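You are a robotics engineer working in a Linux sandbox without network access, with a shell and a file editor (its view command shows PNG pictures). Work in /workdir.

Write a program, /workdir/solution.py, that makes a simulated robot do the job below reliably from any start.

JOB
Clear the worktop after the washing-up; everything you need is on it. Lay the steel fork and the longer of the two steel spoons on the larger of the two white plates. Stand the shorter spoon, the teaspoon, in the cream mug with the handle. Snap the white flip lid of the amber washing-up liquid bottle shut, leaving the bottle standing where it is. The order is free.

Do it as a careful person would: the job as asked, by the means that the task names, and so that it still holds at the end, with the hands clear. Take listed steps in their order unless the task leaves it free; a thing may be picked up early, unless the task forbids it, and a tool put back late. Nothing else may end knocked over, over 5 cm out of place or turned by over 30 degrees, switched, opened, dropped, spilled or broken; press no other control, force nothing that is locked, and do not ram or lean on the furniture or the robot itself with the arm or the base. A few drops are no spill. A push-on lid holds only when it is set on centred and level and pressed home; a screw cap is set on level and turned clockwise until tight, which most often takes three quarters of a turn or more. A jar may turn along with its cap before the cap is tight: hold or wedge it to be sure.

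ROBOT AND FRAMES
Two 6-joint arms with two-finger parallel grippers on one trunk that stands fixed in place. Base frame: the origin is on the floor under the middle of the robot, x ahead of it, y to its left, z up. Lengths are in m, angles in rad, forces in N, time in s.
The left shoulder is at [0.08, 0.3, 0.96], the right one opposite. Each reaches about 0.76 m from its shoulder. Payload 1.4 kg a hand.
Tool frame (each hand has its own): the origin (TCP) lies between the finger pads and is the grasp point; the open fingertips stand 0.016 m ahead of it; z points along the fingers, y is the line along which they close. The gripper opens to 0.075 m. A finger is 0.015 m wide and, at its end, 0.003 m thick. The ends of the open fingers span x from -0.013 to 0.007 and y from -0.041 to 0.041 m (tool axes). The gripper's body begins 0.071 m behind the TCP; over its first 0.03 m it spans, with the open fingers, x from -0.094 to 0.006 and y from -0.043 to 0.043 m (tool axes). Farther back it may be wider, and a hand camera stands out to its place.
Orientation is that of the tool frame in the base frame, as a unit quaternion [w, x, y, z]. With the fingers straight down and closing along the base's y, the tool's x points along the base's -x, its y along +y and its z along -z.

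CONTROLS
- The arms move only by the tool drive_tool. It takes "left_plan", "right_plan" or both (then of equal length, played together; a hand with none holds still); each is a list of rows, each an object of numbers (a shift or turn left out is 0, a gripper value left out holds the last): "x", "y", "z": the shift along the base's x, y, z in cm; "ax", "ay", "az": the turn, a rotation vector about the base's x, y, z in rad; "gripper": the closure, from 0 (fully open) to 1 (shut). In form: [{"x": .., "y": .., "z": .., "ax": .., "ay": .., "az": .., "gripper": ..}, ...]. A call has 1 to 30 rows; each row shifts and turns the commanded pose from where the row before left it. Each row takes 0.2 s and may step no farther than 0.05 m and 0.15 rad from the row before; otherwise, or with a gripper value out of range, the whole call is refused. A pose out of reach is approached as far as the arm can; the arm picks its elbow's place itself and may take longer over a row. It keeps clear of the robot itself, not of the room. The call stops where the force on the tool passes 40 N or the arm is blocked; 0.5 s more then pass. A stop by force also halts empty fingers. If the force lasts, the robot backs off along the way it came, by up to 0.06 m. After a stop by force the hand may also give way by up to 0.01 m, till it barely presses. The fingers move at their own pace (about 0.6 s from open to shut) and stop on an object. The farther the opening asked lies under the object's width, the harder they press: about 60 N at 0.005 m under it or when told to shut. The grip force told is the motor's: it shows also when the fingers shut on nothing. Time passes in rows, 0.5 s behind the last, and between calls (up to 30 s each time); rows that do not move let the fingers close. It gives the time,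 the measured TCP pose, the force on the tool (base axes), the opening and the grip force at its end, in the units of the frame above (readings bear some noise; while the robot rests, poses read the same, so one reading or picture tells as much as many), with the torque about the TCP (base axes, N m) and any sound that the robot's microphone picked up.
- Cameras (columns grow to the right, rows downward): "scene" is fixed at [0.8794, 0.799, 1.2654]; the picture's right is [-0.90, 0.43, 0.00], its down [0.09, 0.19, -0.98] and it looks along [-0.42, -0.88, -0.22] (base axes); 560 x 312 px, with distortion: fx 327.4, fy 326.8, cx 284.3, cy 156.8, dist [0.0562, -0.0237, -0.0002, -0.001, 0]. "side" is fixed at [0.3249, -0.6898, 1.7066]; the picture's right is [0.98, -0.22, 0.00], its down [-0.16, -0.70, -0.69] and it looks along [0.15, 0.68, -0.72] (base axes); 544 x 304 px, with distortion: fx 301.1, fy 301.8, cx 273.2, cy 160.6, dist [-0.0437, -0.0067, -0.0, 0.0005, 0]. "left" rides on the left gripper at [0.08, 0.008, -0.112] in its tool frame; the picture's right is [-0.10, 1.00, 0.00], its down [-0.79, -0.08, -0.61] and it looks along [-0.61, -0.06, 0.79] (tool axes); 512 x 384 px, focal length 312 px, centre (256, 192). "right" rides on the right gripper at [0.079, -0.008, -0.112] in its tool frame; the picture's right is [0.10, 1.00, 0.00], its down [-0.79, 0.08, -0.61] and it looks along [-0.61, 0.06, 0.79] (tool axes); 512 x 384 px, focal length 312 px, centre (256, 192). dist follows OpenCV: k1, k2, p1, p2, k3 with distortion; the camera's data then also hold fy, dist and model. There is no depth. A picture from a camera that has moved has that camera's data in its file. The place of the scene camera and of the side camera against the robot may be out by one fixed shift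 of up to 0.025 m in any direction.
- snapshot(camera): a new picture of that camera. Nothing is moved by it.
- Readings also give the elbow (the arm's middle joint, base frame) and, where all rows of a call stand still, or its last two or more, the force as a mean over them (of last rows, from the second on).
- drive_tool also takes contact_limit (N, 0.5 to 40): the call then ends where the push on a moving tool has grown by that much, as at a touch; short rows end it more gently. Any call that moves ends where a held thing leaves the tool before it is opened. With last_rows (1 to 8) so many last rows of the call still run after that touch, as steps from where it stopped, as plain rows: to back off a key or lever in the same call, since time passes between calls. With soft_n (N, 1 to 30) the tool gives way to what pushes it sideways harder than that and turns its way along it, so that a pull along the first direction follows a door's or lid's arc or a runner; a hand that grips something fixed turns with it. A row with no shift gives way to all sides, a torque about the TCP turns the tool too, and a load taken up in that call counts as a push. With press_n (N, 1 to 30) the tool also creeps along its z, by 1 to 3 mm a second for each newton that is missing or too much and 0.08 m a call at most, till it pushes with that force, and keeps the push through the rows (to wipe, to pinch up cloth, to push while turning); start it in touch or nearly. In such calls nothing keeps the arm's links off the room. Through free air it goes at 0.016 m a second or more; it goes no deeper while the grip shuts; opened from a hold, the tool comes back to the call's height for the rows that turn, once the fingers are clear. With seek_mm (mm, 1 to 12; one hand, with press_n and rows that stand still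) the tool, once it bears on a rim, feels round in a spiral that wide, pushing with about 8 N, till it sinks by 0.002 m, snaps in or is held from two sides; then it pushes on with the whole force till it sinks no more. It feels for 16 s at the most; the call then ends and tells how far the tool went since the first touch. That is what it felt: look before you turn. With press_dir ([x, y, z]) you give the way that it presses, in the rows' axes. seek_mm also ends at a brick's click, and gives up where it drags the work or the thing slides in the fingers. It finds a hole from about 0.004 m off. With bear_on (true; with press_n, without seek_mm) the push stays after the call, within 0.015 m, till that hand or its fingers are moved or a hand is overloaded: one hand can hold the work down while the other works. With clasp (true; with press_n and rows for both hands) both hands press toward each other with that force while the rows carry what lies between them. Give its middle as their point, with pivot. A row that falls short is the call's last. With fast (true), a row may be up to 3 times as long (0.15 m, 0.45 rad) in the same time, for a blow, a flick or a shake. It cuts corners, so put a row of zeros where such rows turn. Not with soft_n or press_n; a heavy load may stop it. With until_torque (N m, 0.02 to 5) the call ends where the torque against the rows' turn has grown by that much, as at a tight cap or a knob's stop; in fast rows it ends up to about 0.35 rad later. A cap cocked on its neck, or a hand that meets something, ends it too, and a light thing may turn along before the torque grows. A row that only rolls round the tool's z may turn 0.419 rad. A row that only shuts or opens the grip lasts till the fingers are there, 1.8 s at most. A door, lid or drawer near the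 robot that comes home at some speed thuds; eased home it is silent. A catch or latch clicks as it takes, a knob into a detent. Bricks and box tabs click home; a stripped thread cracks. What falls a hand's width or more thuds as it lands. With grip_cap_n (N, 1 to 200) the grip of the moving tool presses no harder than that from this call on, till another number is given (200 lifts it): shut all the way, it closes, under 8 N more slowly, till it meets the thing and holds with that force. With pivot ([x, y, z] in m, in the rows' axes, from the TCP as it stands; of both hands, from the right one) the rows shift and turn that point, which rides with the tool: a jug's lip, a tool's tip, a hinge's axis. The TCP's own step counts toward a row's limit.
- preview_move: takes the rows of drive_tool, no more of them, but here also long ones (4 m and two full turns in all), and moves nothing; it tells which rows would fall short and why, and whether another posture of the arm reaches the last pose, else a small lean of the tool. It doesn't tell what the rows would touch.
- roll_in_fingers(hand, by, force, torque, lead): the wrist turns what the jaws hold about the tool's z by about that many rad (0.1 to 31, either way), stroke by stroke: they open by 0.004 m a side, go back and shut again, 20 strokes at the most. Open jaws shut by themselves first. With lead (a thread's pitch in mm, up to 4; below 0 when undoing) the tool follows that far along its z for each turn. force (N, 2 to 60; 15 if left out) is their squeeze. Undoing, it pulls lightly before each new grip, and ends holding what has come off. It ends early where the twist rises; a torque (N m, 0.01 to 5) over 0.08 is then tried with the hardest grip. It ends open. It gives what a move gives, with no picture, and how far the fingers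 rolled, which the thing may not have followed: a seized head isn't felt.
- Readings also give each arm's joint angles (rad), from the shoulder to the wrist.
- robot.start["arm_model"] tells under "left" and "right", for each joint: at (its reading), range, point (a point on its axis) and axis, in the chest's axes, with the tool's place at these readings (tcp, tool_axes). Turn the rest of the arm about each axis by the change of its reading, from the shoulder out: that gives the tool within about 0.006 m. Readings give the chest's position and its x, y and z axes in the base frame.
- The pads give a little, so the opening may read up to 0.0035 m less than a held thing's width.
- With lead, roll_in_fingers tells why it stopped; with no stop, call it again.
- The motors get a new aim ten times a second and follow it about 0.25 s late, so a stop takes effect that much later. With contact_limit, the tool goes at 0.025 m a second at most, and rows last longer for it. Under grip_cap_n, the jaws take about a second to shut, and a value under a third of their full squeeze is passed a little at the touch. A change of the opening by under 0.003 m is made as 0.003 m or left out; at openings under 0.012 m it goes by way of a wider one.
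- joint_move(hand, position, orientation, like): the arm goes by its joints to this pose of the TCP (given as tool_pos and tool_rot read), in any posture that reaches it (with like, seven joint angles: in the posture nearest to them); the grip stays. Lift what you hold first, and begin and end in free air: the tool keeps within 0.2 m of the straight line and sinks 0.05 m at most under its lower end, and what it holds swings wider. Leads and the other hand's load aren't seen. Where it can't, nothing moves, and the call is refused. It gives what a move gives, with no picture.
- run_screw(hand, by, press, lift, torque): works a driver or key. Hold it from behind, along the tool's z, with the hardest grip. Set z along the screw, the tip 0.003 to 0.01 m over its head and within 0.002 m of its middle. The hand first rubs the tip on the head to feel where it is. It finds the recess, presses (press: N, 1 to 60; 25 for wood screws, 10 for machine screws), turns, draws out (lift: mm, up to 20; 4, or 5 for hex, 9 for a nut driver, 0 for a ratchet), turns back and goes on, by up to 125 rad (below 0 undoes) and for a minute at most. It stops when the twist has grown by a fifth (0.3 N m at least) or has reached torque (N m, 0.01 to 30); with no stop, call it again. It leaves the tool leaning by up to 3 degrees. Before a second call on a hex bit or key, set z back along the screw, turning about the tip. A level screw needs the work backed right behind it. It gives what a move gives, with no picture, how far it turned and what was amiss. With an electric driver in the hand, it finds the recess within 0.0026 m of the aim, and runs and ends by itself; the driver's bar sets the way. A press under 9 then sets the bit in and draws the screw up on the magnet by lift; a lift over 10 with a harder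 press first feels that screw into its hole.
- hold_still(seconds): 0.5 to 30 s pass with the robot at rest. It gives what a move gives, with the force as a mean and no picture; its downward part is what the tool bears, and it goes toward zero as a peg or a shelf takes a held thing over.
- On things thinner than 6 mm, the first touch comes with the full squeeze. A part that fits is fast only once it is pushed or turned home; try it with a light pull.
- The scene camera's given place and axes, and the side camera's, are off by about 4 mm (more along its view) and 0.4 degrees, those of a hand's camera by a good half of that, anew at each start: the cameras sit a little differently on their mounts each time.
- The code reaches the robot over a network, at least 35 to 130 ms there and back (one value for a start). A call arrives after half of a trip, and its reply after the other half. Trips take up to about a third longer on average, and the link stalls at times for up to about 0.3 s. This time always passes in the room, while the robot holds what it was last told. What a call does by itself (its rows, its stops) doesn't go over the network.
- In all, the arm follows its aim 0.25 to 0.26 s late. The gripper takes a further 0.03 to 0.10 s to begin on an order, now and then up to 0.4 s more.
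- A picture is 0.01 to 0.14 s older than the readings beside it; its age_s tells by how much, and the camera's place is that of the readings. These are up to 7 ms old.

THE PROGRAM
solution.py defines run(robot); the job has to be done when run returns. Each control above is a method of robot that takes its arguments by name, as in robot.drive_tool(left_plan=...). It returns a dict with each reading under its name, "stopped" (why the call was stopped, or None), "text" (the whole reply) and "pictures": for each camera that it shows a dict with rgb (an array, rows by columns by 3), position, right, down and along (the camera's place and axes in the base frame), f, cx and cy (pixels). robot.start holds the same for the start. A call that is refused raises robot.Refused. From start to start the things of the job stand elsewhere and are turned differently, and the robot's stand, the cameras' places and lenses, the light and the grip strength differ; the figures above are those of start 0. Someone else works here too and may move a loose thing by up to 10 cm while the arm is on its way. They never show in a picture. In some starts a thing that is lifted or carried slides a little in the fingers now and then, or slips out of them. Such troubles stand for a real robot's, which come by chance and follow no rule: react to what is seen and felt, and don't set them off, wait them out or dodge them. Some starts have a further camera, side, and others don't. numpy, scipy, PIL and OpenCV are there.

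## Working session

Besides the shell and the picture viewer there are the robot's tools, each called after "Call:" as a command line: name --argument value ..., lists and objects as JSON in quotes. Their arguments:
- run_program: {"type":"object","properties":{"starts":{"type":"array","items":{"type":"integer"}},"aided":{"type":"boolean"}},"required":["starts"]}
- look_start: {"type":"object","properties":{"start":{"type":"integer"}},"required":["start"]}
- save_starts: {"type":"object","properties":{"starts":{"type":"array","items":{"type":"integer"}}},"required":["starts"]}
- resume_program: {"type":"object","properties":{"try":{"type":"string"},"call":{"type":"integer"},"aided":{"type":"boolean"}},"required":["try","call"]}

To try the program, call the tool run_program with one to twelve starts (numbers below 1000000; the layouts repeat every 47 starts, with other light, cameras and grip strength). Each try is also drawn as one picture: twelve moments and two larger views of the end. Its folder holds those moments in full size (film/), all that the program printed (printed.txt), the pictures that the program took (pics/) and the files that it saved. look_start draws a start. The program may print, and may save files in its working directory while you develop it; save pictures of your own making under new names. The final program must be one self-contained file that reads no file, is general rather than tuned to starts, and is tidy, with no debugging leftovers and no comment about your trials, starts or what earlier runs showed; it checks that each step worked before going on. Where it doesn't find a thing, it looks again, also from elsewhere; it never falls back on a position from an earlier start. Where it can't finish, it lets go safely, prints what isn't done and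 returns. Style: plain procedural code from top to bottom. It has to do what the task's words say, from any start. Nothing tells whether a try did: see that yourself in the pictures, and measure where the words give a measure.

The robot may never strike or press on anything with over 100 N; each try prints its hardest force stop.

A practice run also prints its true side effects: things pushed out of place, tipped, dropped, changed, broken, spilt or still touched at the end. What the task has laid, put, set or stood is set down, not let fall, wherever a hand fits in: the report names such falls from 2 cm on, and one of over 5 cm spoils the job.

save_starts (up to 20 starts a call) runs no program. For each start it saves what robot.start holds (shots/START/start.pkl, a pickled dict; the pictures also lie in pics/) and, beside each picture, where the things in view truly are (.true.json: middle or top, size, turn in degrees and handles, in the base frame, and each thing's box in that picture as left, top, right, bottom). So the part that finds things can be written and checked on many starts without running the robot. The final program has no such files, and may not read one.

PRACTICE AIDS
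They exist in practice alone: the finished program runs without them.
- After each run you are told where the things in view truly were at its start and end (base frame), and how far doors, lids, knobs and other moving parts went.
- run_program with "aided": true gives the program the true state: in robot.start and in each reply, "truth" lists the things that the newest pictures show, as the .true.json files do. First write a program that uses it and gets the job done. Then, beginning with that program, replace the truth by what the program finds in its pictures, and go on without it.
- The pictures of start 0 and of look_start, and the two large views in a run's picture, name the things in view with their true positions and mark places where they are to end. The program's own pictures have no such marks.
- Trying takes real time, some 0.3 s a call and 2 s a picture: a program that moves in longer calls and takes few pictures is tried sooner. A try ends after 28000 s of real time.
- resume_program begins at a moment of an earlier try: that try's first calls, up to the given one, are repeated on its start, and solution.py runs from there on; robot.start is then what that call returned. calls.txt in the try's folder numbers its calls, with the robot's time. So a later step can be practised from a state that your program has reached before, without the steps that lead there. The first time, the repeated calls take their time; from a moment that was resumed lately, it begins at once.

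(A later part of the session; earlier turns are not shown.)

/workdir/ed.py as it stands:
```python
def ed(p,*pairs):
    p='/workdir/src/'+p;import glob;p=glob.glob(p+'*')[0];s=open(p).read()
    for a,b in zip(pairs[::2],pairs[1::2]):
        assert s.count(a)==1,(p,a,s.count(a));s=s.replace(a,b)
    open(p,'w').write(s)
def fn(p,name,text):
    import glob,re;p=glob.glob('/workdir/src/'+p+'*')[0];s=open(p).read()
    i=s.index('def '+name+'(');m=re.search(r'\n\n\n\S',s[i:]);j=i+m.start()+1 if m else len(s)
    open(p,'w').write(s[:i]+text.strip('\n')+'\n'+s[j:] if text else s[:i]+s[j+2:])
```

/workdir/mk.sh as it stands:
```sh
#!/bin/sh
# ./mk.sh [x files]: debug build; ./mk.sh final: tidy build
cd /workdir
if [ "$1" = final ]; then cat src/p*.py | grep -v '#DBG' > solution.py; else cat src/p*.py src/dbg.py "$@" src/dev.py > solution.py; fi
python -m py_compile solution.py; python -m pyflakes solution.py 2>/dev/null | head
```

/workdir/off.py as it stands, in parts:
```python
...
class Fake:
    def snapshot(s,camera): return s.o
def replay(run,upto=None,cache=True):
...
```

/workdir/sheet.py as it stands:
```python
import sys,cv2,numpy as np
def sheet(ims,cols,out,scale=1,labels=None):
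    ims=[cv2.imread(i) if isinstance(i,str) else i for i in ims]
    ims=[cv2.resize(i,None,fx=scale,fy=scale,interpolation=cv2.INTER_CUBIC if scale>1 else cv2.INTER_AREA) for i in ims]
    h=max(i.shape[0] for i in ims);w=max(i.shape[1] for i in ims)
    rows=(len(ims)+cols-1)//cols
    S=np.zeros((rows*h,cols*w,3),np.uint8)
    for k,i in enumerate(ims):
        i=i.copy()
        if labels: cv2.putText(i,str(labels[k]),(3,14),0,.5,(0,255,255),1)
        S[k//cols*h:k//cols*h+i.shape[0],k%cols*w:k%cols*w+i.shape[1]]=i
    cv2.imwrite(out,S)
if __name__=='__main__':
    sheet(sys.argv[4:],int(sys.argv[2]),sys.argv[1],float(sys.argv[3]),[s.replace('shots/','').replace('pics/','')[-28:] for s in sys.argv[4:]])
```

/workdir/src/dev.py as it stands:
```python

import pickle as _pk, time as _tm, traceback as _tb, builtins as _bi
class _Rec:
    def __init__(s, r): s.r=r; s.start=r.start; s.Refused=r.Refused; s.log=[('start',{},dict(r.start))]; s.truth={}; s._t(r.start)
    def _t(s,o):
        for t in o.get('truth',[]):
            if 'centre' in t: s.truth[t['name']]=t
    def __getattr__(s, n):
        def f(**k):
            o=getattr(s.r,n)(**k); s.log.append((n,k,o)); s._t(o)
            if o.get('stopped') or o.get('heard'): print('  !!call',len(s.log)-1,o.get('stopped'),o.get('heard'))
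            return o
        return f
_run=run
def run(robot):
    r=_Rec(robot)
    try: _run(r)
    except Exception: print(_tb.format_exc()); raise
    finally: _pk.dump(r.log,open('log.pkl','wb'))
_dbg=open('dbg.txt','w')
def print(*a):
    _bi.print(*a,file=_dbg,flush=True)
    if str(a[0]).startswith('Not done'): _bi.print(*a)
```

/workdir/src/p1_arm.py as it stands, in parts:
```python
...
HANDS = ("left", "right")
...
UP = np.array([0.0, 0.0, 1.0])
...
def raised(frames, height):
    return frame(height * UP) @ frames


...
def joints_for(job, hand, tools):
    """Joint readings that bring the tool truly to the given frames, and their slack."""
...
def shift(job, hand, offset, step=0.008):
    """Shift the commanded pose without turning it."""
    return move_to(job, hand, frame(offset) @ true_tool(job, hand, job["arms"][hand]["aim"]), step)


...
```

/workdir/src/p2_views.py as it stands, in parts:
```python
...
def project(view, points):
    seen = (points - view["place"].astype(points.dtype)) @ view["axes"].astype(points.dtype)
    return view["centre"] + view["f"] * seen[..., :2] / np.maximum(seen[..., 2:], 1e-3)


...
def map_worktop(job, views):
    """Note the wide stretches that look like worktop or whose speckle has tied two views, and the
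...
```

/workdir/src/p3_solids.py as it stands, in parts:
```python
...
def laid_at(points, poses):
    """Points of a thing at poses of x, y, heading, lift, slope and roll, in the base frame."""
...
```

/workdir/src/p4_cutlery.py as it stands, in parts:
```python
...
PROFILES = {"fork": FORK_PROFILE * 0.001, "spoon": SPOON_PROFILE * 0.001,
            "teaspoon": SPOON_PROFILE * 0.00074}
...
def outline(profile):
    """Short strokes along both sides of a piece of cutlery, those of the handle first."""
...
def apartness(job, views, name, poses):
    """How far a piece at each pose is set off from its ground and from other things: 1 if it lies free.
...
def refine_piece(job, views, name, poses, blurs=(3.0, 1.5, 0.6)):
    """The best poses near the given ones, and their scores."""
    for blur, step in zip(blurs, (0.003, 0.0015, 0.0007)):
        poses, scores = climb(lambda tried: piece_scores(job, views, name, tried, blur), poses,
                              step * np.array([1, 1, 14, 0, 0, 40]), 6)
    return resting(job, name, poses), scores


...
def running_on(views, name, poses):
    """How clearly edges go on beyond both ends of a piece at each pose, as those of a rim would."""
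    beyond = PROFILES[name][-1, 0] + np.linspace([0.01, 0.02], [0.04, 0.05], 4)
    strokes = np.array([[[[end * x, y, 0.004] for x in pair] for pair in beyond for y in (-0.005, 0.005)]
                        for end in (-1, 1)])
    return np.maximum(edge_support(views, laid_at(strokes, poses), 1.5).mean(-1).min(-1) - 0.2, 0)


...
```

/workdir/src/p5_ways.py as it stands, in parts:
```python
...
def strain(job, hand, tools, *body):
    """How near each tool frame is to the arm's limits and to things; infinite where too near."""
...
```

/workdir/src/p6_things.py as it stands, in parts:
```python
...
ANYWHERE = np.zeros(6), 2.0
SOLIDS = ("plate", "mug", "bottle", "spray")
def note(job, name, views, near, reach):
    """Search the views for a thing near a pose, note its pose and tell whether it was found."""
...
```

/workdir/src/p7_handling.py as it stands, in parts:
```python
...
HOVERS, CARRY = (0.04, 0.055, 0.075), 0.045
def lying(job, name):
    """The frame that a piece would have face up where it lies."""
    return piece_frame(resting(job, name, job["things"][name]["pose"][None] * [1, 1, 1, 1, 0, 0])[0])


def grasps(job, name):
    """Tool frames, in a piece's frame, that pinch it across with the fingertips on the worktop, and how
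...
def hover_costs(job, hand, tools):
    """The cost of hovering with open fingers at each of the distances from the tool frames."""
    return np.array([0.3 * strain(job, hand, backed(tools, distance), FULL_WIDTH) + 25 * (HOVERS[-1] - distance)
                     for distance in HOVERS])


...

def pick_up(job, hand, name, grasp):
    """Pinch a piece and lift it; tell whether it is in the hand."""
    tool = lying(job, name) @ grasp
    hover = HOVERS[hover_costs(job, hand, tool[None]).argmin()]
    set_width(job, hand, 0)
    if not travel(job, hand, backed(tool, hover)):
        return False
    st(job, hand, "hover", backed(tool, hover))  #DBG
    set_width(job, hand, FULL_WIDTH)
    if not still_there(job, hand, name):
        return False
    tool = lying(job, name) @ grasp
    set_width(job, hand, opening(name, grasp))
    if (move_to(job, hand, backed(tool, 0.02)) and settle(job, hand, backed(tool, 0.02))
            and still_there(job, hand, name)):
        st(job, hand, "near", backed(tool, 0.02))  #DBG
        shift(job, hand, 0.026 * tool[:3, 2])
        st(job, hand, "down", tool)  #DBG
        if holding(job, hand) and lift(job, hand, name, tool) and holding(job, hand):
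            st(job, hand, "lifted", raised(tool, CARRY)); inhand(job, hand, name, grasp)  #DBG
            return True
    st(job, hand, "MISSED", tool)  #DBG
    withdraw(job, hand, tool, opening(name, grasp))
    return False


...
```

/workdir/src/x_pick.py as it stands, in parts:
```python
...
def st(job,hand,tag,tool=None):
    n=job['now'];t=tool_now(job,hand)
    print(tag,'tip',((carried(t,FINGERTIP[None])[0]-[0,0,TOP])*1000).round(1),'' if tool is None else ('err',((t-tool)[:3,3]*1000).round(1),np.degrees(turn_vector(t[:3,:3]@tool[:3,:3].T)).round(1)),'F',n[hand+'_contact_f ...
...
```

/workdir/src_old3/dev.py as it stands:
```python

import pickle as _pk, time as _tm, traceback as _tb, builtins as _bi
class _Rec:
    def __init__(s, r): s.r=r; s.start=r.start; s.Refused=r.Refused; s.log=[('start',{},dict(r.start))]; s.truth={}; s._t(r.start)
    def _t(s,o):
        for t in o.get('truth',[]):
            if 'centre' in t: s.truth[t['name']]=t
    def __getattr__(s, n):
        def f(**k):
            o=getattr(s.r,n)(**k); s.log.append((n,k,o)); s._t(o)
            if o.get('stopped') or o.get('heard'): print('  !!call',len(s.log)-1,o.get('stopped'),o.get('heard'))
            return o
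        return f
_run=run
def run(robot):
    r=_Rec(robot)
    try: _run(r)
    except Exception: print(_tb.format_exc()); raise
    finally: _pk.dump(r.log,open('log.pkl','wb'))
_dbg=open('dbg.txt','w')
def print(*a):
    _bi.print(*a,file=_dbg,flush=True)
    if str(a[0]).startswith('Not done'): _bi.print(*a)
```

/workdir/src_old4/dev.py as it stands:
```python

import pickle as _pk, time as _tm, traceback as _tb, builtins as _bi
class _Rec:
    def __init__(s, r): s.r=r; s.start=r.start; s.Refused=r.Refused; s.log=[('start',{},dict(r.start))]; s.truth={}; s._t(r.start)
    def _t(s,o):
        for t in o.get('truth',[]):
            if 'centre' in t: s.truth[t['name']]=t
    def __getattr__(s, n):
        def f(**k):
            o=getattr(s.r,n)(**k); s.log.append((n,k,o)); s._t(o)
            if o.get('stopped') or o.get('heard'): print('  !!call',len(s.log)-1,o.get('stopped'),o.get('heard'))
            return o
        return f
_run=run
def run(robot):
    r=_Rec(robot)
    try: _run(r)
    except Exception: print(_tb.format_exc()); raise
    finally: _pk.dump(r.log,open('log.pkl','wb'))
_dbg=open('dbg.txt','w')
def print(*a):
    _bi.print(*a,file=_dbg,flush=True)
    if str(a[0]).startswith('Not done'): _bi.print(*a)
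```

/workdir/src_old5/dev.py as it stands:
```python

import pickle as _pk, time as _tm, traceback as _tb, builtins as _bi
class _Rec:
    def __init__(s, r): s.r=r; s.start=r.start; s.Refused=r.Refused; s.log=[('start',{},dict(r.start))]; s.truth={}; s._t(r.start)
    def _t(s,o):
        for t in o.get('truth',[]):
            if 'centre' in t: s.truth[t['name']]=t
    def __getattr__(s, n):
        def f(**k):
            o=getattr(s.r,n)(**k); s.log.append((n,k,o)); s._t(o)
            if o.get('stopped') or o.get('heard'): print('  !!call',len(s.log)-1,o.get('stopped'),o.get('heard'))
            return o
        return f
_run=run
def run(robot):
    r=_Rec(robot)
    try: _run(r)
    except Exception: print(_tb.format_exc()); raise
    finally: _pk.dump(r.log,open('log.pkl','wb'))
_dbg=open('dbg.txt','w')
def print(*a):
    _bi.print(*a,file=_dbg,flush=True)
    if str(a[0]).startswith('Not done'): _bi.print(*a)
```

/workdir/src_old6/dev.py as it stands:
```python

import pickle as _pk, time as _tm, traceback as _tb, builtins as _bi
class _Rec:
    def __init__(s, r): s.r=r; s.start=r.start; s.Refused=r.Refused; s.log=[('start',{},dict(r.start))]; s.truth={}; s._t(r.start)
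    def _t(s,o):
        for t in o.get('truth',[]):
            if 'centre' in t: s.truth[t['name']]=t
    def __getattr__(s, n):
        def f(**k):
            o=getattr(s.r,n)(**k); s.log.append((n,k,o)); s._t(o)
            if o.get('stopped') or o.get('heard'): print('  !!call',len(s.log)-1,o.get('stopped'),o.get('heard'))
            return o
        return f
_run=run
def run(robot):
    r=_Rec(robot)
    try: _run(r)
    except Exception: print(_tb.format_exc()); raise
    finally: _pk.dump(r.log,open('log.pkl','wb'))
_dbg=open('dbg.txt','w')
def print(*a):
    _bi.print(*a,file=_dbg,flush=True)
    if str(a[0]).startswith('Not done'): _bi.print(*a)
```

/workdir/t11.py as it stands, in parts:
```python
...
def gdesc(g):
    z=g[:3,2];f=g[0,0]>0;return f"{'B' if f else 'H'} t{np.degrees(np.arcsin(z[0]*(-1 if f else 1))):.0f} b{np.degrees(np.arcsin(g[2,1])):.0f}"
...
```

```bash
cd /workdir && export OMP_NUM_THREADS=1 OPENBLAS_NUM_THREADS=1 && cat > e61.py <<'E'
from ed import *
ed('p7','''def pick_up(job, hand, name, grasp):''','''def touch_down(job, hand, tool):
    """Advance the fingers the last stretch to a tool frame, and lower them till they bear lightly."""
    shift(job, hand, 0.026 * tool[:3, 2])
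    for _ in range(2):
        if job["now"][hand + "_contact_force"][2] < 3:
            shift(job, hand, -0.004 * UP)


def pick_up(job, hand, name, grasp):''','''        shift(job, hand, 0.026 * tool[:3, 2])
        st(job, hand, "down"''','''        touch_down(job, hand, tool)
        st(job, hand, "down"''')
E
python e61.py && ./mk.sh && tail -12 dry.py && cat src/x_pick.py | head -40
```

```text
        if a[0]=='==': out.append(f'{a[1][:2]} {a[2][0]} {a[3]} {str(a[4])[0]};')
        if str(a[0]).startswith('Not'): out.append(' '.join(a).upper())
    vars(off).update(look=look,note=note,confirm=lambda *a:True,find_piece=lambda j,v,n,*a:(W[n]['pose'],1),map_worktop=lambda job,v:job.update(front=edge-.01),find_solid=lambda v,n,*a:(W[n]['pose'],1),print=pr,travel=travel,
        on_worktop=lambda job,p,m:((p[...,0]>edge+.015)&(p[...,0]<edge+.225)&(ground(job,p)==0)),
        find_leaning_handle=lambda v,m:(np.r_[m[0]+.045,m[1],1.02],float('teaspoon' not in W)),cap_shift=lambda *a:(np.zeros(3),1),read_lid=lambda *a:(lid(T)[1],np.radians(r.lid),1))
    off.run(r);o=' '.join(dict.fromkeys(out) if 'LIMIT' in out else out);return o+(str(P0) if 'NOT' in o and seed is not None else '')
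TR=off.travel
if __name__=='__main__':
    A=sys.argv[1:];seed=int(A.pop(0)[2:]) if A and A[0].startswith('-r') else None
    for s in (map(int,A) if A else range(37)):
        o=dry(s,seed,len(A)==1)
        if A or any(w in o for w in('NO','LIMIT')): print(s,o,flush=True)

np.set_printoptions(suppress=True,linewidth=200,precision=4)
def st(job,hand,tag,tool=None):
    n=job['now'];t=tool_now(job,hand)
    print(tag,'tip',((carried(t,FINGERTIP[None])[0]-[0,0,TOP])*1000).round(1),'' if tool is None else ('err',((t-tool)[:3,3]*1000).round(1),np.degrees(turn_vector(t[:3,:3]@tool[:3,:3].T)).round(1)),'F',n[hand+'_contact_force'],'w',n[hand+'_width'],n[hand+'_grasp_force'],n['stopped'],'t',n['time_s'],[l for l in n['text'].split('\n') if 'ound' in l or 'hear' in l])
def tr(job,name):
    t=job['robot'].truth.get(name);print('   truth',name,t and (t['centre'],t.get('yaw'),t.get('tilt'),t.get('foot_top_z')))
def run(robot):
    job=begin(robot);V=survey(job)
    for n in ('plate','mug','bottle','spray','fork','spoon','teaspoon'): note(job,n,V)
    for name in ('spoon','fork','teaspoon'):
        G=(mug_goals if name=='teaspoon' else plate_goals)(job,name)
        P,C=plans(job,name,G);i,j=np.unravel_index(C.argmin(),C.shape)
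        if not P[i]: print('no plan');continue
        hand,grasp=P[i];print('==',name,hand,grasp[:3].round(2).tolist());tr(job,name)
        park(job,HANDS[hand=='left'])
        tool=piece_frame(job['things'][name]['pose'])@grasp
        print(travel(job,hand,backed(tool,HOVER)));set_width(job,hand,FULL_WIDTH);st(job,hand,'hover',backed(tool,HOVER))
        ok=confirm(job,name,look(job,hand));tr(job,name)
        if not ok: continue
        tool=piece_frame(job['things'][name]['pose'])@grasp
        set_width(job,hand,NARROW);near=backed(tool,.016)
        move_through(job,hand,[near]);st(job,hand,'near',near)
        settle(job,hand,near[:3,3]);st(job,hand,'settled',near);look(job,hand)
        for d in (.01,.004,.003,.003):
            shift(job,hand,d*tool[:3,2]);st(job,hand,'down',tool)
        set_width(job,hand,0);st(job,hand,'shut',tool);look(job,hand);tr(job,name)
        shift(job,hand,(CARRY+.004)*UP);st(job,hand,'lift',raised(tool,CARRY));look(job,hand);tr(job,name)
        over,end=G[0][j]@grasp,G[1][j]@grasp
        if name=='teaspoon': print(travel(job,hand,over,(name,np.linalg.inv(grasp))))
        else: move_through(job,hand,[over])
        st(job,hand,'over',over);settle(job,hand,over[:3,3]);look(job,hand);tr(job,name);robot.snapshot(camera='scene')
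        move_through(job,hand,[end],.01);st(job,hand,'end',end);settle(job,hand,end[:3,3]);st(job,hand,'end',end);look(job,hand);tr(job,name);print(G[1][j][:3,3])
        set_width(job,hand,NARROW);st(job,hand,'open',end)
        move_through(job,hand,[backed(end,HOVER)]);set_width(job,hand,FULL_WIDTH);v=look(job,hand);tr(job,name)
        if name!='teaspoon':
            e=G[1][j];job['things'][name]={'pose':np.r_[e[:2,3],heading(e[:3,0]),.015,-.03],'views':[]};confirm(job,name,v)
        set_width(job,hand,0)
    for hand in HANDS: park(job,hand)
```

```bash
cd /workdir && printf '\ndef shut_lid(job): return True\n' > src/x_nolid.py && ./mk.sh src/x_nolid.py
```

```text
(no output)
```

Call:
resume_program --try "021_start70" --call 115 --aided true

```text
start 70: the program crashed; ended at 229 s after 0 calls; force stops 0; side effects: none; picture: runs/028_start70/film.png
truly, at the start (base frame, m): fork middle [0.662, 0.439, 0.911], turned -5.0 degrees; dinner plate middle [0.529, 0.181, 0.912], turned 171.0 degrees; spoon middle [0.444, 0.495, 0.909], turned -108.0 degrees; teaspoon middle [0.614, -0.054, 0.908], turned -178.0 degrees; mug top [0.55, -0.22, 0.907], turned 115.0 degrees; flip lid of the washing-up liquid middle [0.757, 0.144, 1.113], turned to 70.0 degrees (shut 0.0, open 150.0); mug middle [0.542, -0.204, 0.947], turned 115.0 degrees; spray bottle middle [0.55, 0.653, 1.035], turned -90.0 degrees
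truly, at the end (base frame, m): fork middle [0.73, 0.461, 0.911], turned -11.0 degrees; dinner plate middle [0.529, 0.181, 0.912], turned 171.0 degrees; spoon middle [0.444, 0.495, 0.909], turned -108.0 degrees; teaspoon middle [0.614, -0.054, 0.908], turned -178.0 degrees; mug top [0.55, -0.22, 0.907], turned 115.0 degrees; flip lid of the washing-up liquid middle [0.764, 0.158, 1.101], turned to -0.0 degrees (shut 0.0, open 150.0); washing-up liquid cap middle [0.764, 0.157, 1.091], turned 150.0 degrees; washing-up liquid middle [0.764, 0.157, 0.997], turned 150.0 degrees; sponge middle [0.76, 0.29, 0.916]; mug middle [0.542, -0.204, 0.947], turned 115.0 degrees; spray bottle middle [0.55, 0.653, 1.035], turned -90.0 degrees; spray bottle trigger middle [0.55, 0.689, 1.125], turned to -0.0 degrees (shut 0.0, open 20.0)
truly, parts that move: flip lid of the washing-up liquid turns from 0 (shut) to 150 (open) degrees: 70 at the start, -0 to 70 on the way, -0 at the end; spray bottle trigger turns from 0 (shut) to 20 (open) degrees: -0 at the start, -0 to -0 on the way, -0 at the end; middle cupboard drawer slides from 0 (shut) to 665 (open) mm: 0 at the start, 0 to 0 on the way, 0 at the end; tank lid turns from 0 (shut) to 160 (open) degrees: 141.2 at the start, 141.2 to 141.2 on the way, 141.2 at the end; top drawer unit drawer slides from 0 (shut) to 665 (open) mm: 0 at the start, 0 to 0 on the way, 0 at the end; second drawer unit drawer slides from 0 (shut) to 665 (open) mm: 0 at the start, 0 to 0 on the way, 0 at the end
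Traceback (most recent call last):
  File "solution.py", line 1687, in run
    try: _run(r)
         ~~~~^^^
  File "solution.py", line 1625, in run
    job = begin(robot)
  File "solution.py", line 1607, in begin
    "arms": {hand: describe_arm(robot.start, hand) for hand in HANDS}}
                   ~~~~~~~~~~~~^^^^^^^^^^^^^^^^^^^
  File "solution.py", line 153, in describe_arm
    picture = start["pictures"][hand]
              ~~~~~~~~~~~~~~~~~^^^^^^
KeyError: 'right'
```

Call:
resume_program --try "021_start70" --call 114 --aided true

```text
start 70: the program crashed; ended at 229 s after 0 calls; force stops 0; side effects: none; picture: runs/029_start70/film.png
truly, at the start (base frame, m): fork middle [0.662, 0.439, 0.911], turned -5.0 degrees; dinner plate middle [0.529, 0.181, 0.912], turned 171.0 degrees; spoon middle [0.444, 0.495, 0.909], turned -108.0 degrees; teaspoon middle [0.614, -0.054, 0.908], turned -178.0 degrees; mug top [0.55, -0.22, 0.907], turned 115.0 degrees; flip lid of the washing-up liquid middle [0.757, 0.144, 1.113], turned to 70.0 degrees (shut 0.0, open 150.0); mug middle [0.542, -0.204, 0.947], turned 115.0 degrees; spray bottle middle [0.55, 0.653, 1.035], turned -90.0 degrees
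truly, at the end (base frame, m): fork middle [0.73, 0.461, 0.911], turned -11.0 degrees; dinner plate middle [0.529, 0.181, 0.912], turned 171.0 degrees; spoon middle [0.444, 0.495, 0.909], turned -108.0 degrees; teaspoon middle [0.614, -0.054, 0.908], turned -178.0 degrees; mug top [0.55, -0.22, 0.907], turned 115.0 degrees; flip lid of the washing-up liquid middle [0.764, 0.158, 1.101], turned to -0.0 degrees (shut 0.0, open 150.0); washing-up liquid cap middle [0.764, 0.157, 1.091], turned 150.0 degrees; washing-up liquid middle [0.764, 0.157, 0.997], turned 150.0 degrees; sponge middle [0.76, 0.29, 0.916]; mug middle [0.542, -0.204, 0.947], turned 115.0 degrees; spray bottle middle [0.55, 0.653, 1.035], turned -90.0 degrees; spray bottle trigger middle [0.55, 0.689, 1.125], turned to -0.0 degrees (shut 0.0, open 20.0)
truly, parts that move: flip lid of the washing-up liquid turns from 0 (shut) to 150 (open) degrees: 70 at the start, -0 to 70 on the way, -0 at the end; spray bottle trigger turns from 0 (shut) to 20 (open) degrees: -0 at the start, -0 to -0 on the way, -0 at the end; middle cupboard drawer slides from 0 (shut) to 665 (open) mm: 0 at the start, 0 to 0 on the way, 0 at the end; tank lid turns from 0 (shut) to 160 (open) degrees: 141.2 at the start, 141.2 to 141.2 on the way, 141.2 at the end; top drawer unit drawer slides from 0 (shut) to 665 (open) mm: 0 at the start, 0 to 0 on the way, 0 at the end; second drawer unit drawer slides from 0 (shut) to 665 (open) mm: 0 at the start, 0 to 0 on the way, 0 at the end
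Traceback (most recent call last):
  File "solution.py", line 1687, in run
    try: _run(r)
         ~~~~^^^
  File "solution.py", line 1625, in run
    job = begin(robot)
  File "solution.py", line 1607, in begin
    "arms": {hand: describe_arm(robot.start, hand) for hand in HANDS}}
                   ~~~~~~~~~~~~^^^^^^^^^^^^^^^^^^^
  File "solution.py", line 153, in describe_arm
    picture = start["pictures"][hand]
              ~~~~~~~~~~~~~~~~~^^^^^^
KeyError: 'left'
```

```bash
cd /workdir && cut -c1-150 runs/029_start70/dbg.txt | grep -v "confirm plate\|hover"
```

```text
Traceback (most recent call last):
  File "solution.py", line 1687, in run
    try: _run(r)
         ~~~~^^^
  File "solution.py", line 1625, in run
    job = begin(robot)
  File "solution.py", line 1607, in begin
    "arms": {hand: describe_arm(robot.start, hand) for hand in HANDS}}
                   ~~~~~~~~~~~~^^^^^^^^^^^^^^^^^^^
  File "solution.py", line 153, in describe_arm
    picture = start["pictures"][hand]
              ~~~~~~~~~~~~~~~~~^^^^^^
KeyError: 'left'
```

```bash
cd /workdir && cat > src/x_nolid.py <<'E'

def shut_lid(job): return True
_begin=begin
def begin(robot):
    robot.start=dict(robot.start,pictures={h:robot.r.snapshot(camera=h)['pictures'][h] for h in HANDS})
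    robot.log[0]=('start',{},dict(robot.start))
    return _begin(robot)
E
./mk.sh src/x_nolid.py
```

```text
(no output)
```

Call:
resume_program --try "021_start70" --call 114 --aided true

```text
start 70: the program ran to its end; ended at 1134 s after 438 calls; force stops 0; side effects: none; picture: runs/030_start70/film.png
truly, at the start (base frame, m): fork middle [0.662, 0.439, 0.911], turned -5.0 degrees; dinner plate middle [0.529, 0.181, 0.912], turned 171.0 degrees; spoon middle [0.444, 0.495, 0.909], turned -108.0 degrees; teaspoon middle [0.614, -0.054, 0.908], turned -178.0 degrees; mug top [0.55, -0.22, 0.907], turned 115.0 degrees; flip lid of the washing-up liquid middle [0.757, 0.144, 1.113], turned to 70.0 degrees (shut 0.0, open 150.0); mug middle [0.542, -0.204, 0.947], turned 115.0 degrees; spray bottle middle [0.55, 0.653, 1.035], turned -90.0 degrees
truly, at the end (base frame, m): fork middle [0.522, 0.206, 0.923], turned -45.0 degrees; dinner plate middle [0.529, 0.181, 0.912], turned 171.0 degrees; spoon middle [0.516, 0.155, 0.921], turned 133.0 degrees; teaspoon middle [0.569, -0.215, 0.97], turned -173.0 degrees; mug top [0.55, -0.22, 0.907], turned 115.0 degrees; flip lid of the washing-up liquid middle [0.764, 0.158, 1.101], turned to -0.0 degrees (shut 0.0, open 150.0); mug middle [0.542, -0.204, 0.947], turned 115.0 degrees; spray bottle middle [0.55, 0.653, 1.035], turned -90.0 degrees; spray bottle trigger middle [0.55, 0.689, 1.125], turned to -0.0 degrees (shut 0.0, open 20.0)
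truly, parts that move: flip lid of the washing-up liquid turns from 0 (shut) to 150 (open) degrees: 70 at the start, -0 to 70 on the way, -0 at the end; spray bottle trigger turns from 0 (shut) to 20 (open) degrees: -0 at the start, -0 to -0 on the way, -0 at the end; top drawer unit drawer slides from 0 (shut) to 665 (open) mm: 0 at the start, 0 to 0 on the way, 0 at the end; middle cupboard drawer slides from 0 (shut) to 665 (open) mm: 0 at the start, 0 to 0 on the way, 0 at the end; tank lid turns from 0 (shut) to 160 (open) degrees: 141.2 at the start, 141.2 to 141.2 on the way, 141.2 at the end
```

```bash
cd /workdir && cut -c1-150 runs/030_start70/dbg.txt | grep -v "confirm plate\|hover"
```

```text
note plate [0.528 0.182 0.    0.    0.    0.   ] 0.6 v0+12 truth [0.529, 0.181, 0.912] 171.0 0
note mug [ 0.546 -0.217  0.     0.     0.     0.   ] 0.53 v0+12 truth [0.542, -0.204, 0.947] 115.0 0
note bottle [0.759 0.159 2.794 0.    0.    0.   ] 0.47 v0+12 truth [0.764, 0.157, 0.997] 150.0 0
note spray [ 0.55   0.647 -1.571  0.     0.     0.   ] 0.79 v0+12 truth [0.55, 0.653, 1.035] -90.0 0
note spoon [0.444 0.493 4.422 0.    0.    0.   ] 0.68 v0+12 truth [0.444, 0.495, 0.909] -108.0 0
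note fork [ 0.719  0.456 -0.217 -0.     0.    -0.004] 0.54 v0+12 truth [0.73, 0.461, 0.911] -11.0 0
note fork [ 0.734  0.459 -0.211 -0.     0.     0.024] 0.88 v12+3 truth [0.73, 0.461, 0.911] -11.0 0
note teaspoon [ 0.616 -0.053  3.186 -0.     0.    -0.028] 0.56 v3+12 truth [0.614, -0.054, 0.908] -178.0 1
== fork left H t40 b15 s-67 plate
  confirm fork v15 [1 1 0] seen 1.0 score 0.5
  confirm fork v16 [ 0 -1  0] seen 1.0 score 0.45
  near c44 tipz 17 err [-1  0  0] [-0.  -0.3 -0.2] F [-3. -1. -1.] w 0.029 0.0
  down c46 tipz 7 err [4 2 6] [ 0.2 -1.3 -0.2] F [-1.  1.  5.] w 0.029 0.1
  lifted c49 tipz 47 err [-6 -1  1] [0.1 0.1 0. ] F [-4. -1. -1.] w 0.0014 59.0
    inhand [-11   7 -16] 74 0.0
  !!call 51 stopped in row 6 (left hand): the held thing left the tool; the commanded pose is now the measured one None
  over c51 tipz 67 err [ 81 168  22] [ 7.8 10.9 40. ] F [ 0.  0. -0.] w 0.0 45.4
    inhand [ 19  53 -39] 99 13.0
note fork [ 0.703  0.435 -0.411  0.001  0.    -0.24 ] 0.43 v17+3 truth [0.679, 0.444, 0.909] -29.0 99
note fork [0.669 0.448 2.797 0.    0.    0.18 ] 0.36 v17+4 truth [0.679, 0.444, 0.909] -29.0 99
note fork [ 0.696  0.44  -0.331  0.001  0.045  1.83 ] 0.25 v17+5 truth [0.679, 0.444, 0.909] -29.0 99
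note fork [ 0.593  0.214 -0.478  0.009  0.105  3.042] 0.17 v22+12 truth [0.679, 0.444, 0.909] -29.0 99
note fork [ 0.601  0.214 -0.698  0.012  0.075  3.042] 0.17 v34+3 truth [0.679, 0.444, 0.909] -29.0 99
note fork [ 0.638  0.235  1.164  0.02  -0.285  0.18 ] 0.21 v34+4 truth [0.679, 0.444, 0.909] -29.0 99
note fork [ 0.641  0.22   0.984  0.021 -0.3    0.028] 0.28 v34+5 truth [0.679, 0.444, 0.909] -29.0 99
note fork [ 0.396  0.612  1.535  0.001  0.045 -1.83 ] 0.15 v22+29 truth [0.679, 0.444, 0.909] -29.0 99
note fork [ 0.699  0.436 -0.4    0.001  0.     0.24 ] 0.21 v22+41 truth [0.679, 0.444, 0.909] -29.0 99
note fork [ 0.707  0.432 -0.471  0.001  0.015 -0.32 ] 0.51 v63+3 truth [0.679, 0.444, 0.909] -29.0 99
== fork left H t40 b15 s-37 plate
  confirm fork v66 [-17   7 -52] seen 0.96 score 0.17
note fork [ 0.702  0.435 -0.44   0.001  0.015 -0.32 ] 0.49 v67+3 truth [0.679, 0.444, 0.909] -29.0 99
== fork left H t40 b0 s-90 None
  confirm fork v70 [-16   7 -73] seen 1.0 score 0.18
  confirm fork v71 [-16   6 -62] seen 0.99 score 0.1
  near c185 tipz 9 err [ 0 -1 -6] [-0.2  0.6  0.1] F [-2. -1. -3.] w 0.0294 0.1
  down c188 tipz 3 err [5 0 3] [ 0.4 -1.5  0. ] F [6. 4. 7.] w 0.0294 0.7
  lifted c191 tipz 45 err [-1 -3  0] [-0.4  0.2  0.1] F [-8. -5. -3.] w 0.0018 58.9
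    inhand [-31  -8   3] 90 0.0
  over c195 tipz 44 err [ 1  0 -1] [-0.4 -0.1  0.1] F [ 4.  2. -0.] w 0.0018 58.8
    inhand [-28  -2   5] 90 0.0
  low c199 tipz 6 err [0 0 0] [ 0.1 -0.   0.1] F [0. 0. 1.] w 0.0018 58.9
    inhand [-29   0   7] 90 0.0
  end c201 tipz 3 err [2 1 3] [ 0.2 -0.8  0.1] F [1. 1. 2.] w 0.0018 58.8
note fork [ 0.613  0.438 -0.325  0.001  0.015 -0.32 ] 0.5 v72+3 truth [0.587, 0.445, 0.909] -20.0 99
== fork left H t30 b0 s-15 plate
  confirm fork v75 [-5  3 20] seen 0.86 score 0.28
note fork [ 0.613  0.438 -0.325  0.001  0.015 -0.32 ] 0.49 v76+3 truth [0.587, 0.445, 0.909] -20.0 99
== fork left H t30 b4 s-15 plate
  confirm fork v79 [  0   1 -10] seen 0.89 score 0.28
  confirm fork v80 [-7  2  0] seen 0.82 score 0.25
  near c231 tipz 17 err [ 0  1 -1] [0.2 0.3 0.3] F [-4. -1. -0.] w 0.0262 0.0
  down c233 tipz 3 err [-1  2  3] [0.  0.3 0.5] F [4. 3. 8.] w 0.0262 0.3
  lifted c236 tipz 48 err [-1 -2  3] [-0.4  0.1  0.1] F [-7. -2. -2.] w 0.0028 58.8
    inhand [-25   0   6] 86 0.0
  over c240 tipz 45 err [-1  0 -1] [0.1 0.2 0.1] F [ 2.  0. -3.] w 0.0028 59.6
    inhand [-25   2   6] 86 0.0
  low c247 tipz 19 err [ 0  0 -2] [ 0.4  0.3 -0.1] F [-5.  1. -2.] w 0.0028 58.9
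    inhand [-25   2   7] 85 4.0
  end c250 tipz 19 err [2 0 4] [-0.1 -0.1 -0.2] F [ 2. -0.  2.] w 0.0028 59.2
note fork [ 0.523  0.207 -0.78   0.013 -0.105 -0.032] 0.8 v83+3 truth [0.522, 0.206, 0.923] -45.0 6
== spoon left B t20 b0 s-11 plate
  confirm spoon v86 [  2   2 -20] seen 0.79 score 0.55
  confirm spoon v87 [0 0 0] seen 0.82 score 0.49
  near c269 tipz 16 err [-1  0 -3] [-0.2  0.6 -0.1] F [-3. -2. -2.] w 0.0252 0.0
  down c270 tipz 2 err [3 0 2] [ 0.2 -0.5  0. ] F [ 2. -1.  5.] w 0.0252 0.3
  lifted c273 tipz 40 err [-1 -1 -5] [-0.2  0.7 -0. ] F [-2. -1. -2.] w 0.0077 58.7
    inhand [ 0 -3  5] 1 1.0
  over c276 tipz 46 err [ 0 -1  1] [-0.  -0.3  0. ] F [-6.  4. -2.] w 0.0077 59.2
    inhand [ 2 -1  6] 1 0.0
  low c283 tipz 24 err [-2  0  2] [-0.1  0.   0.1] F [ 7. -2.  1.] w 0.0077 58.8
    inhand [0 1 5] 3 2.0
  end c286 tipz 20 err [-3  0  3] [-0. -0.  0.] F [ 8. -3.  2.] w 0.0077 58.6
note spoon [ 0.515  0.157  2.314  0.015 -0.06   0.18 ] 0.67 v90+3 truth [0.516, 0.155, 0.921] 133.0 9
  confirm mug v93 [ 2 -3  0] seen 1.0 score 0.91
== teaspoon right B t40 b9 s8 None
  confirm teaspoon v94 [ 0 -1  0] seen 1.0 score 0.47
  confirm teaspoon v95 [1 0 0] seen 0.89 score 0.33
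  near c308 tipz 9 err [-1  0 -6] [-0.5  0.6  0.2] F [4. 3. 1.] w 0.0227 0.0
  down c310 tipz 5 err [1 2 5] [ 0.3 -0.5  0. ] F [-4. -2.  4.] w 0.0227 0.0
  lifted c313 tipz 48 err [-2  0  2] [ 0.2 -0.1  0. ] F [-7. -3. -2.] w 0.0049 58.9
    inhand [4 0 3] 7 0.0
  over c316 tipz 45 err [-1 -1  0] [-0.2 -0.   0.2] F [-4. -1. -1.] w 0.0049 59.2
    inhand [4 0 2] 9 0.0
  low c322 tipz 5 err [ 1  0 -1] [ 0. -0. -0.] F [-5. -1.  1.] w 0.0049 59.1
    inhand [5 1 2] 11 0.0
  end c324 tipz 5 err [1 0 4] [ 0. -0. -0.] F [3. 0. 4.] w 0.0049 58.5
note teaspoon [ 0.466 -0.057  4.513 -0.     0.     0.296] 0.87 v96+3 truth [0.465, -0.058, 0.907] -102.0 18
  confirm mug v99 [0 0 0] seen 1.0 score 0.91
== teaspoon left H t30 b4 s-16 None
  confirm teaspoon v100 [  0  -1 -10] seen 1.0 score 0.4
  confirm teaspoon v101 [ -1  -2 -10] seen 0.68 score 0.62
  near c345 tipz 16 err [ 0  1 -1] [ 0.3  0.2 -0.1] F [-7.  5. -2.] w 0.0241 0.1
  down c346 tipz 4 err [ 1 -1  4] [-0.   0.2  0.3] F [ 7. -1.  7.] w 0.0241 0.2
  lifted c349 tipz 49 err [-1 -1  4] [-0.3 -0.   0.1] F [-5.  4. -2.] w 0.0053 58.5
    inhand [ 0 -1  2] 19 0.0
  over c354 tipz 45 err [-1  0  0] [0.1 0.  0.1] F [ 2. -2.  0.] w 0.0053 58.4
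    inhand [1 4 2] 19 0.0
  low c357 tipz 5 err [-1  0 -1] [0.5 0.3 0.1] F [-1. -0. -1.] w 0.0053 58.8
    inhand [1 4 3] 19 1.0
  end c359 tipz 6 err [ 0 -2  5] [-0.1 -0.3  0. ] F [10. -9.  5.] w 0.0053 58.7
note teaspoon [ 0.504 -0.053 -0.491 -0.     0.    -0.24 ] 0.81 v102+3 truth [0.501, -0.051, 0.907] -28.0 13
  confirm mug v105 [ 0 -1  0] seen 1.0 score 0.91
== teaspoon right B t-20 b0 s-19 mug
  confirm teaspoon v106 [-2  2 10] seen 0.84 score 0.56
  confirm teaspoon v107 [  0   0 -10] seen 0.82 score 0.57
  near c379 tipz 19 err [0 0 0] [ 0.2 -0.2  0.2] F [1. 1. 2.] w 0.0248 0.1
  down c380 tipz 5 err [-3  0  5] [ 0.  -0.2  0.2] F [-1.  2.  7.] w 0.0248 0.7
  lifted c383 tipz 44 err [ 0 -2 -1] [-0.3 -0.2 -0.1] F [-2. -3. -1.] w 0.0059 59.0
    inhand [1 0 1] 13 0.0
  over c389 tipz 201 err [ 0  1 -2] [0.2 0.3 0.1] F [ 4. -1.  2.] w 0.0059 58.7
    inhand [2 0 3] 78 75.0
  confirm mug v108 [0 1 0] seen 0.0 score 0.0
  low c396 tipz 91 err [ 0  0 -2] [0.  0.1 0.1] F [ 1.  1. -1.] w 0.0059 59.3
    inhand [ 3 -1  2] 78 75.0
  confirm mug v109 [0 1 0] seen 0.52 score 0.26
  confirm mug v110 [0 1 0] seen 1.0 score 0.91
  over c404 tipz 203 err [0 0 0] [-0.2  0.1  0.2] F [0. 0. 1.] w 0.0059 58.8
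    inhand [ 3 -2  3] 78 75.0
  confirm mug v111 [0 0 0] seen 0.0 score 0.0
  low c410 tipz 93 err [ 0 -1  0] [-0.1 -0.1  0.1] F [ 3.  1. -0.] w 0.0059 59.5
    inhand [ 3 -2  3] 78 75.0
  confirm mug v112 [1 0 0] seen 0.52 score 0.64
  end c413 tipz 90 err [-1 -1  3] [-0.1 -0.1  0.1] F [3. 0. 2.] w 0.0059 59.2
in mug 0.59 [ 0.593 -0.213  1.018] 116
   truth teaspoon [0.569, -0.215, 0.97] -173.0 65 [0.903, 1.036]
  confirm fork v117 [-2  1  0] seen 0.96 score 0.26
note fork [ 0.521  0.207 -0.784  0.013 -0.105 -0.06 ] 0.78 v118+3 truth [0.522, 0.206, 0.923] -45.0 6
  confirm spoon v121 [-1  1 11] seen 1.0 score 0.31
Done: lid shut
Done: fork on the plate
Done: spoon on the plate
Done: teaspoon in the mug
```

```bash
cd /workdir && export OMP_NUM_THREADS=1 OPENBLAS_NUM_THREADS=1 && cat > t43.py <<'E'
from off import *
job=replay('runs/030_start70',83);V=job['views'];job['missed']=[];map_worktop(job,V[:12])
import off;off.print=lambda *a:None
for n in SOLIDS: note(job,n,V[:12],*ANYWHERE)
note(job,'spoon',V[:12],*ANYWHERE)
for P in ([.735,.46,-.21,0,0,0],):
    job['things']['fork']={'pose':np.array(P),'views':[]}
    ch,aw=grasps(job,'fork');piece=lying(job,'fork');T=piece@ch
    J,sl=joints_for(job,'left',T)
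    for k in np.argsort(aw):
        if gdesc(ch[k]).startswith(('H t40 b0','H t40 b4','H t40 b9')) and ch[k][0,3]<-.05: print('   ',gdesc(ch[k]),aw[k].round(2),J[k],sl[k].round(2),strain(job,'left',T[[k]],.028,('fork',)),hover_costs(job,'left',T[[k]]).T,joints_for(job,'left',raised(T[k],CARRY))[1].round(2))
del job['things']['fork']
ims=[]
for vs,tp in ((V[17:20],(.679,.444,-29)),(V[63:66],(.679,.444,-29)),(V[72:75],(.587,.445,-20))):
    for r in (-1.73,1.73):
        st_=np.array([[tp[0]+a,tp[1]+b,np.radians(tp[2])+c,0,0,r] for a in (-.01,0,.01) for b in (-.005,0,.005) for c in (-.07,0,.07)])
        p,s=refine_piece(job,vs,'fork',st_,(1.5,1,.6));k=s.argmax();print(r,p[k],s[k].round(2),apartness(job,vs,'fork',p[[k]]),running_on(vs,'fork',p[[k]]))
        for v in vs[:2]:
            q=project(v,laid_at(outline(PROFILES['fork']),p[k]));c=q.reshape(-1,2).mean(0);S=4
            M=np.array([[-S,0,180+S*c[0]],[0,-S,180+S*c[1]]]);im=cv2.warpAffine(v['rgb'][...,::-1],M,(360,360),flags=cv2.INTER_CUBIC)
            for a in q[:,0]: cv2.circle(im,tuple(int(x) for x in M@np.r_[a,1]),1,(0,0,255),-1)
            ims.append(im)
sheet(ims,4,'v/a.png',1)
E
python t43.py
```

```text
    H t40 b0 s-65 2.93 [-0.336  1.235  0.24   0.981  1.258 -0.398] -0.02 [inf] [[  inf 0.712 0.14 ]] -0.02
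    H t40 b0 s-90 4.89 [-0.358  1.028  0.636  0.799  1.244 -0.419] 0.17 [0.668] [[1.029 0.62  0.116]] -0.02
    H t40 b4 s-66 5.14 [-0.318  1.232  0.24   0.955  1.316 -0.421] -0.02 [inf] [[1.056 0.636 0.105]] -0.02
    H t40 b9 s-66 18.37 [-0.295  1.047  0.619  0.726  1.389 -0.452] 0.16 [0.673] [[1.052 0.63  0.098]] -0.02
    H t40 b4 s-90 18.55 [-0.34   0.956  0.778  0.699  1.303 -0.441] 0.24 [0.612] [[1.031 0.618 0.099]] 0.04
    H t40 b9 s-90 18.95 [-0.318  0.887  0.916  0.591  1.376 -0.47 ] 0.31 [0.585] [[1.042 0.621 0.092]] 0.19
-1.73 [ 0.682  0.44  -0.495  0.001  0.045 -1.83 ] 0.61 [0.22] [0.]
1.73 [ 0.67   0.448 -0.398  0.001  0.045  1.83 ] 0.44 [0.454] [0.]
-1.73 [ 0.681  0.442 -0.506  0.     0.045 -1.79 ] 0.59 [0.411] [0.]
1.73 [ 0.682  0.444 -0.369  0.001  0.045  1.83 ] 0.46 [0.696] [0.]
-1.73 [ 0.59   0.443 -0.349  0.     0.045 -1.79 ] 0.58 [0.192] [0.]
1.73 [ 0.568  0.45  -0.241  0.001  0.045  1.83 ] 0.43 [0.447] [0.]
```

View /workdir/v/a.png

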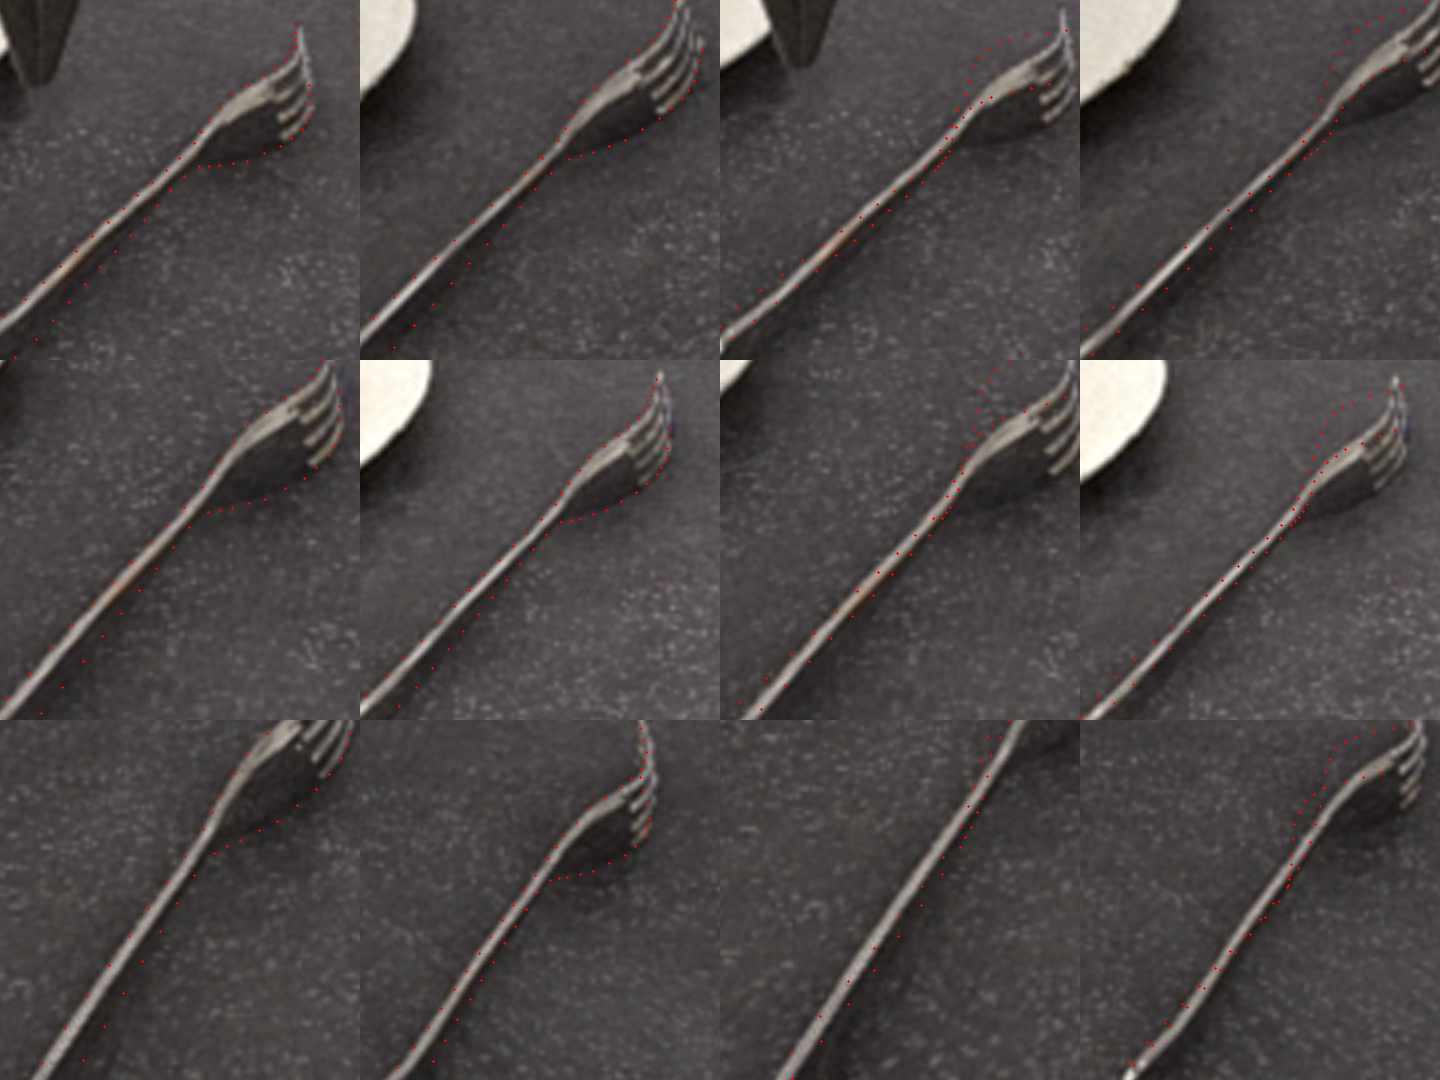

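```bash
cd /workdir && export OMP_NUM_THREADS=1 OPENBLAS_NUM_THREADS=1 && cat t38.py; cat t35.py | head -30; grep -n "CARRY" src/p7_handling.py
```

```text
# false fits: search for the spoon on a plate that holds only the fork
from off import *
import re
def one(run):
    job=replay(run,70);V=job['views'];job['things']={};map_worktop(job,V[:12]);o=run[5:].replace('start','')+':'
    for l in open(run+'/dbg.txt'):
        m=re.match(r'note (\w+) \[(.*?)\] ([-\d.]+) v(\d+)\+(\d+)(?: truth (\[.*?\]) (\S+) (\S+))?',l)
        if not m: continue
        n,p,s,a,c=m[1],np.array(m[2].split(),float),float(m[3]),int(m[4]),int(m[5])
        if a+c>len(V): break
        lost=n=='spoon' and m[6] and eval(m[6])[2]<.5
        if not lost and (s>.38 or n not in PROFILES): job['things'][n]={'pose':p}
        if lost or n=='fork' and c==3 and on_plate(job,'fork') and not on_plate(job,'spoon'):
            real=job['things'].pop('spoon',None);f=job['things']['fork']['pose']
            near=np.r_[2*job['things']['plate']['pose'][:2]-f[:2],f[2],0,0,0]
            find_piece(job,V[a:a+c],'spoon',near,.22);P,S=sys.modules["off"].DBG
            if real: S=np.where(norm(P[:,:2]-real['pose'][:2])<.09,-1,S);job['things']['spoon']=real
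            q=P[S.argmax()];o+=f" {S.max():.2f} off fork {mm(norm(q[:2]-f[:2]))} d{np.degrees(wrap(q[2]-f[2])):.0f} |"
    return o
if __name__=='__main__':
  from multiprocessing import Pool
  R=sum((runs(int(a)) if a.isdigit() else ['runs/'+a.replace('_','_start')] for a in sys.argv[1:]),[])
  for o in Pool(2).imap(one,R): print(o,flush=True)
# re-do all find_again piece searches of runs with the current code
from off import *
import re
def one(run):
    job=replay(run,int(os.environ.get('UPTO',70)));V=job['views'];job['things']={};map_worktop(job,V[:12]);o=run[5:].replace('start','')+':'
    for l in open(run+'/dbg.txt'):
        m=re.match(r'note (\w+) \[(.*?)\] ([-\d.]+) v(\d+)\+(\d+)(?: truth (\[.*?\]) (\S+) (\S+))?',l)
        if not m: continue
        n,p,s,a,c=m[1],np.array(m[2].split(),float),float(m[3]),int(m[4]),int(m[5])
        if a+c>len(V): break
        if n in PROFILES and c==3 and m[6]:
            t=np.array(eval(m[6]));job['things'].pop(n,None)
            q,r=find_piece(job,V[a:a+c],n,np.r_[t[:2]+.005,np.radians(float(m[7])+3),0,0,0],.22);e=norm(q[:2]-t[:2]);d=abs(np.degrees(wrap(q[2]-np.radians(float(m[7])))));rl=abs(abs(np.degrees(q[5]))-float(m[8]))
            o+=f" {n[0]}{'P' if t[2]>.916 else ''}{'' if float(m[8])<30 else 'R'+m[8]} {'BAD' if e>.012 or d>8 or rl>40 else ''}{mm(e)}({mm(norm(p[:2]-t[:2]))}) {r:.2f}({s:.2f}){f' d{d:.0f} r{rl:.0f}' if d>8 or rl>40 else ''} |"
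        if s>.38 or n not in PROFILES: job['things'][n]={'pose':p}
    return o
if __name__=='__main__':
  from multiprocessing import Pool
  R=sum((runs(int(a)) if a.isdigit() else ['runs/'+a.replace('_','_start')] for a in sys.argv[1:]),[])
  for o in Pool(2).imap(one,R): print(o,flush=True)
10:HOVERS, CARRY = (0.04, 0.055, 0.075), 0.045
54:    return raised(piece_frame(flat_poses(middles, facing)), CARRY), ends, costs
77:             + 0.3 * strain(job, hand, raised(tools, CARRY), 0, skip))
110:    return raised(ends[keep], CARRY), ends[keep], costs[keep]
183:    return move_to(job, hand, raised(tool, CARRY), 0.01)
213:            st(job, hand, "lifted", raised(tool, CARRY)); inhand(job, hand, name, grasp)  #DBG
246:        travel(job, hand, raised(end, CARRY), load)
```

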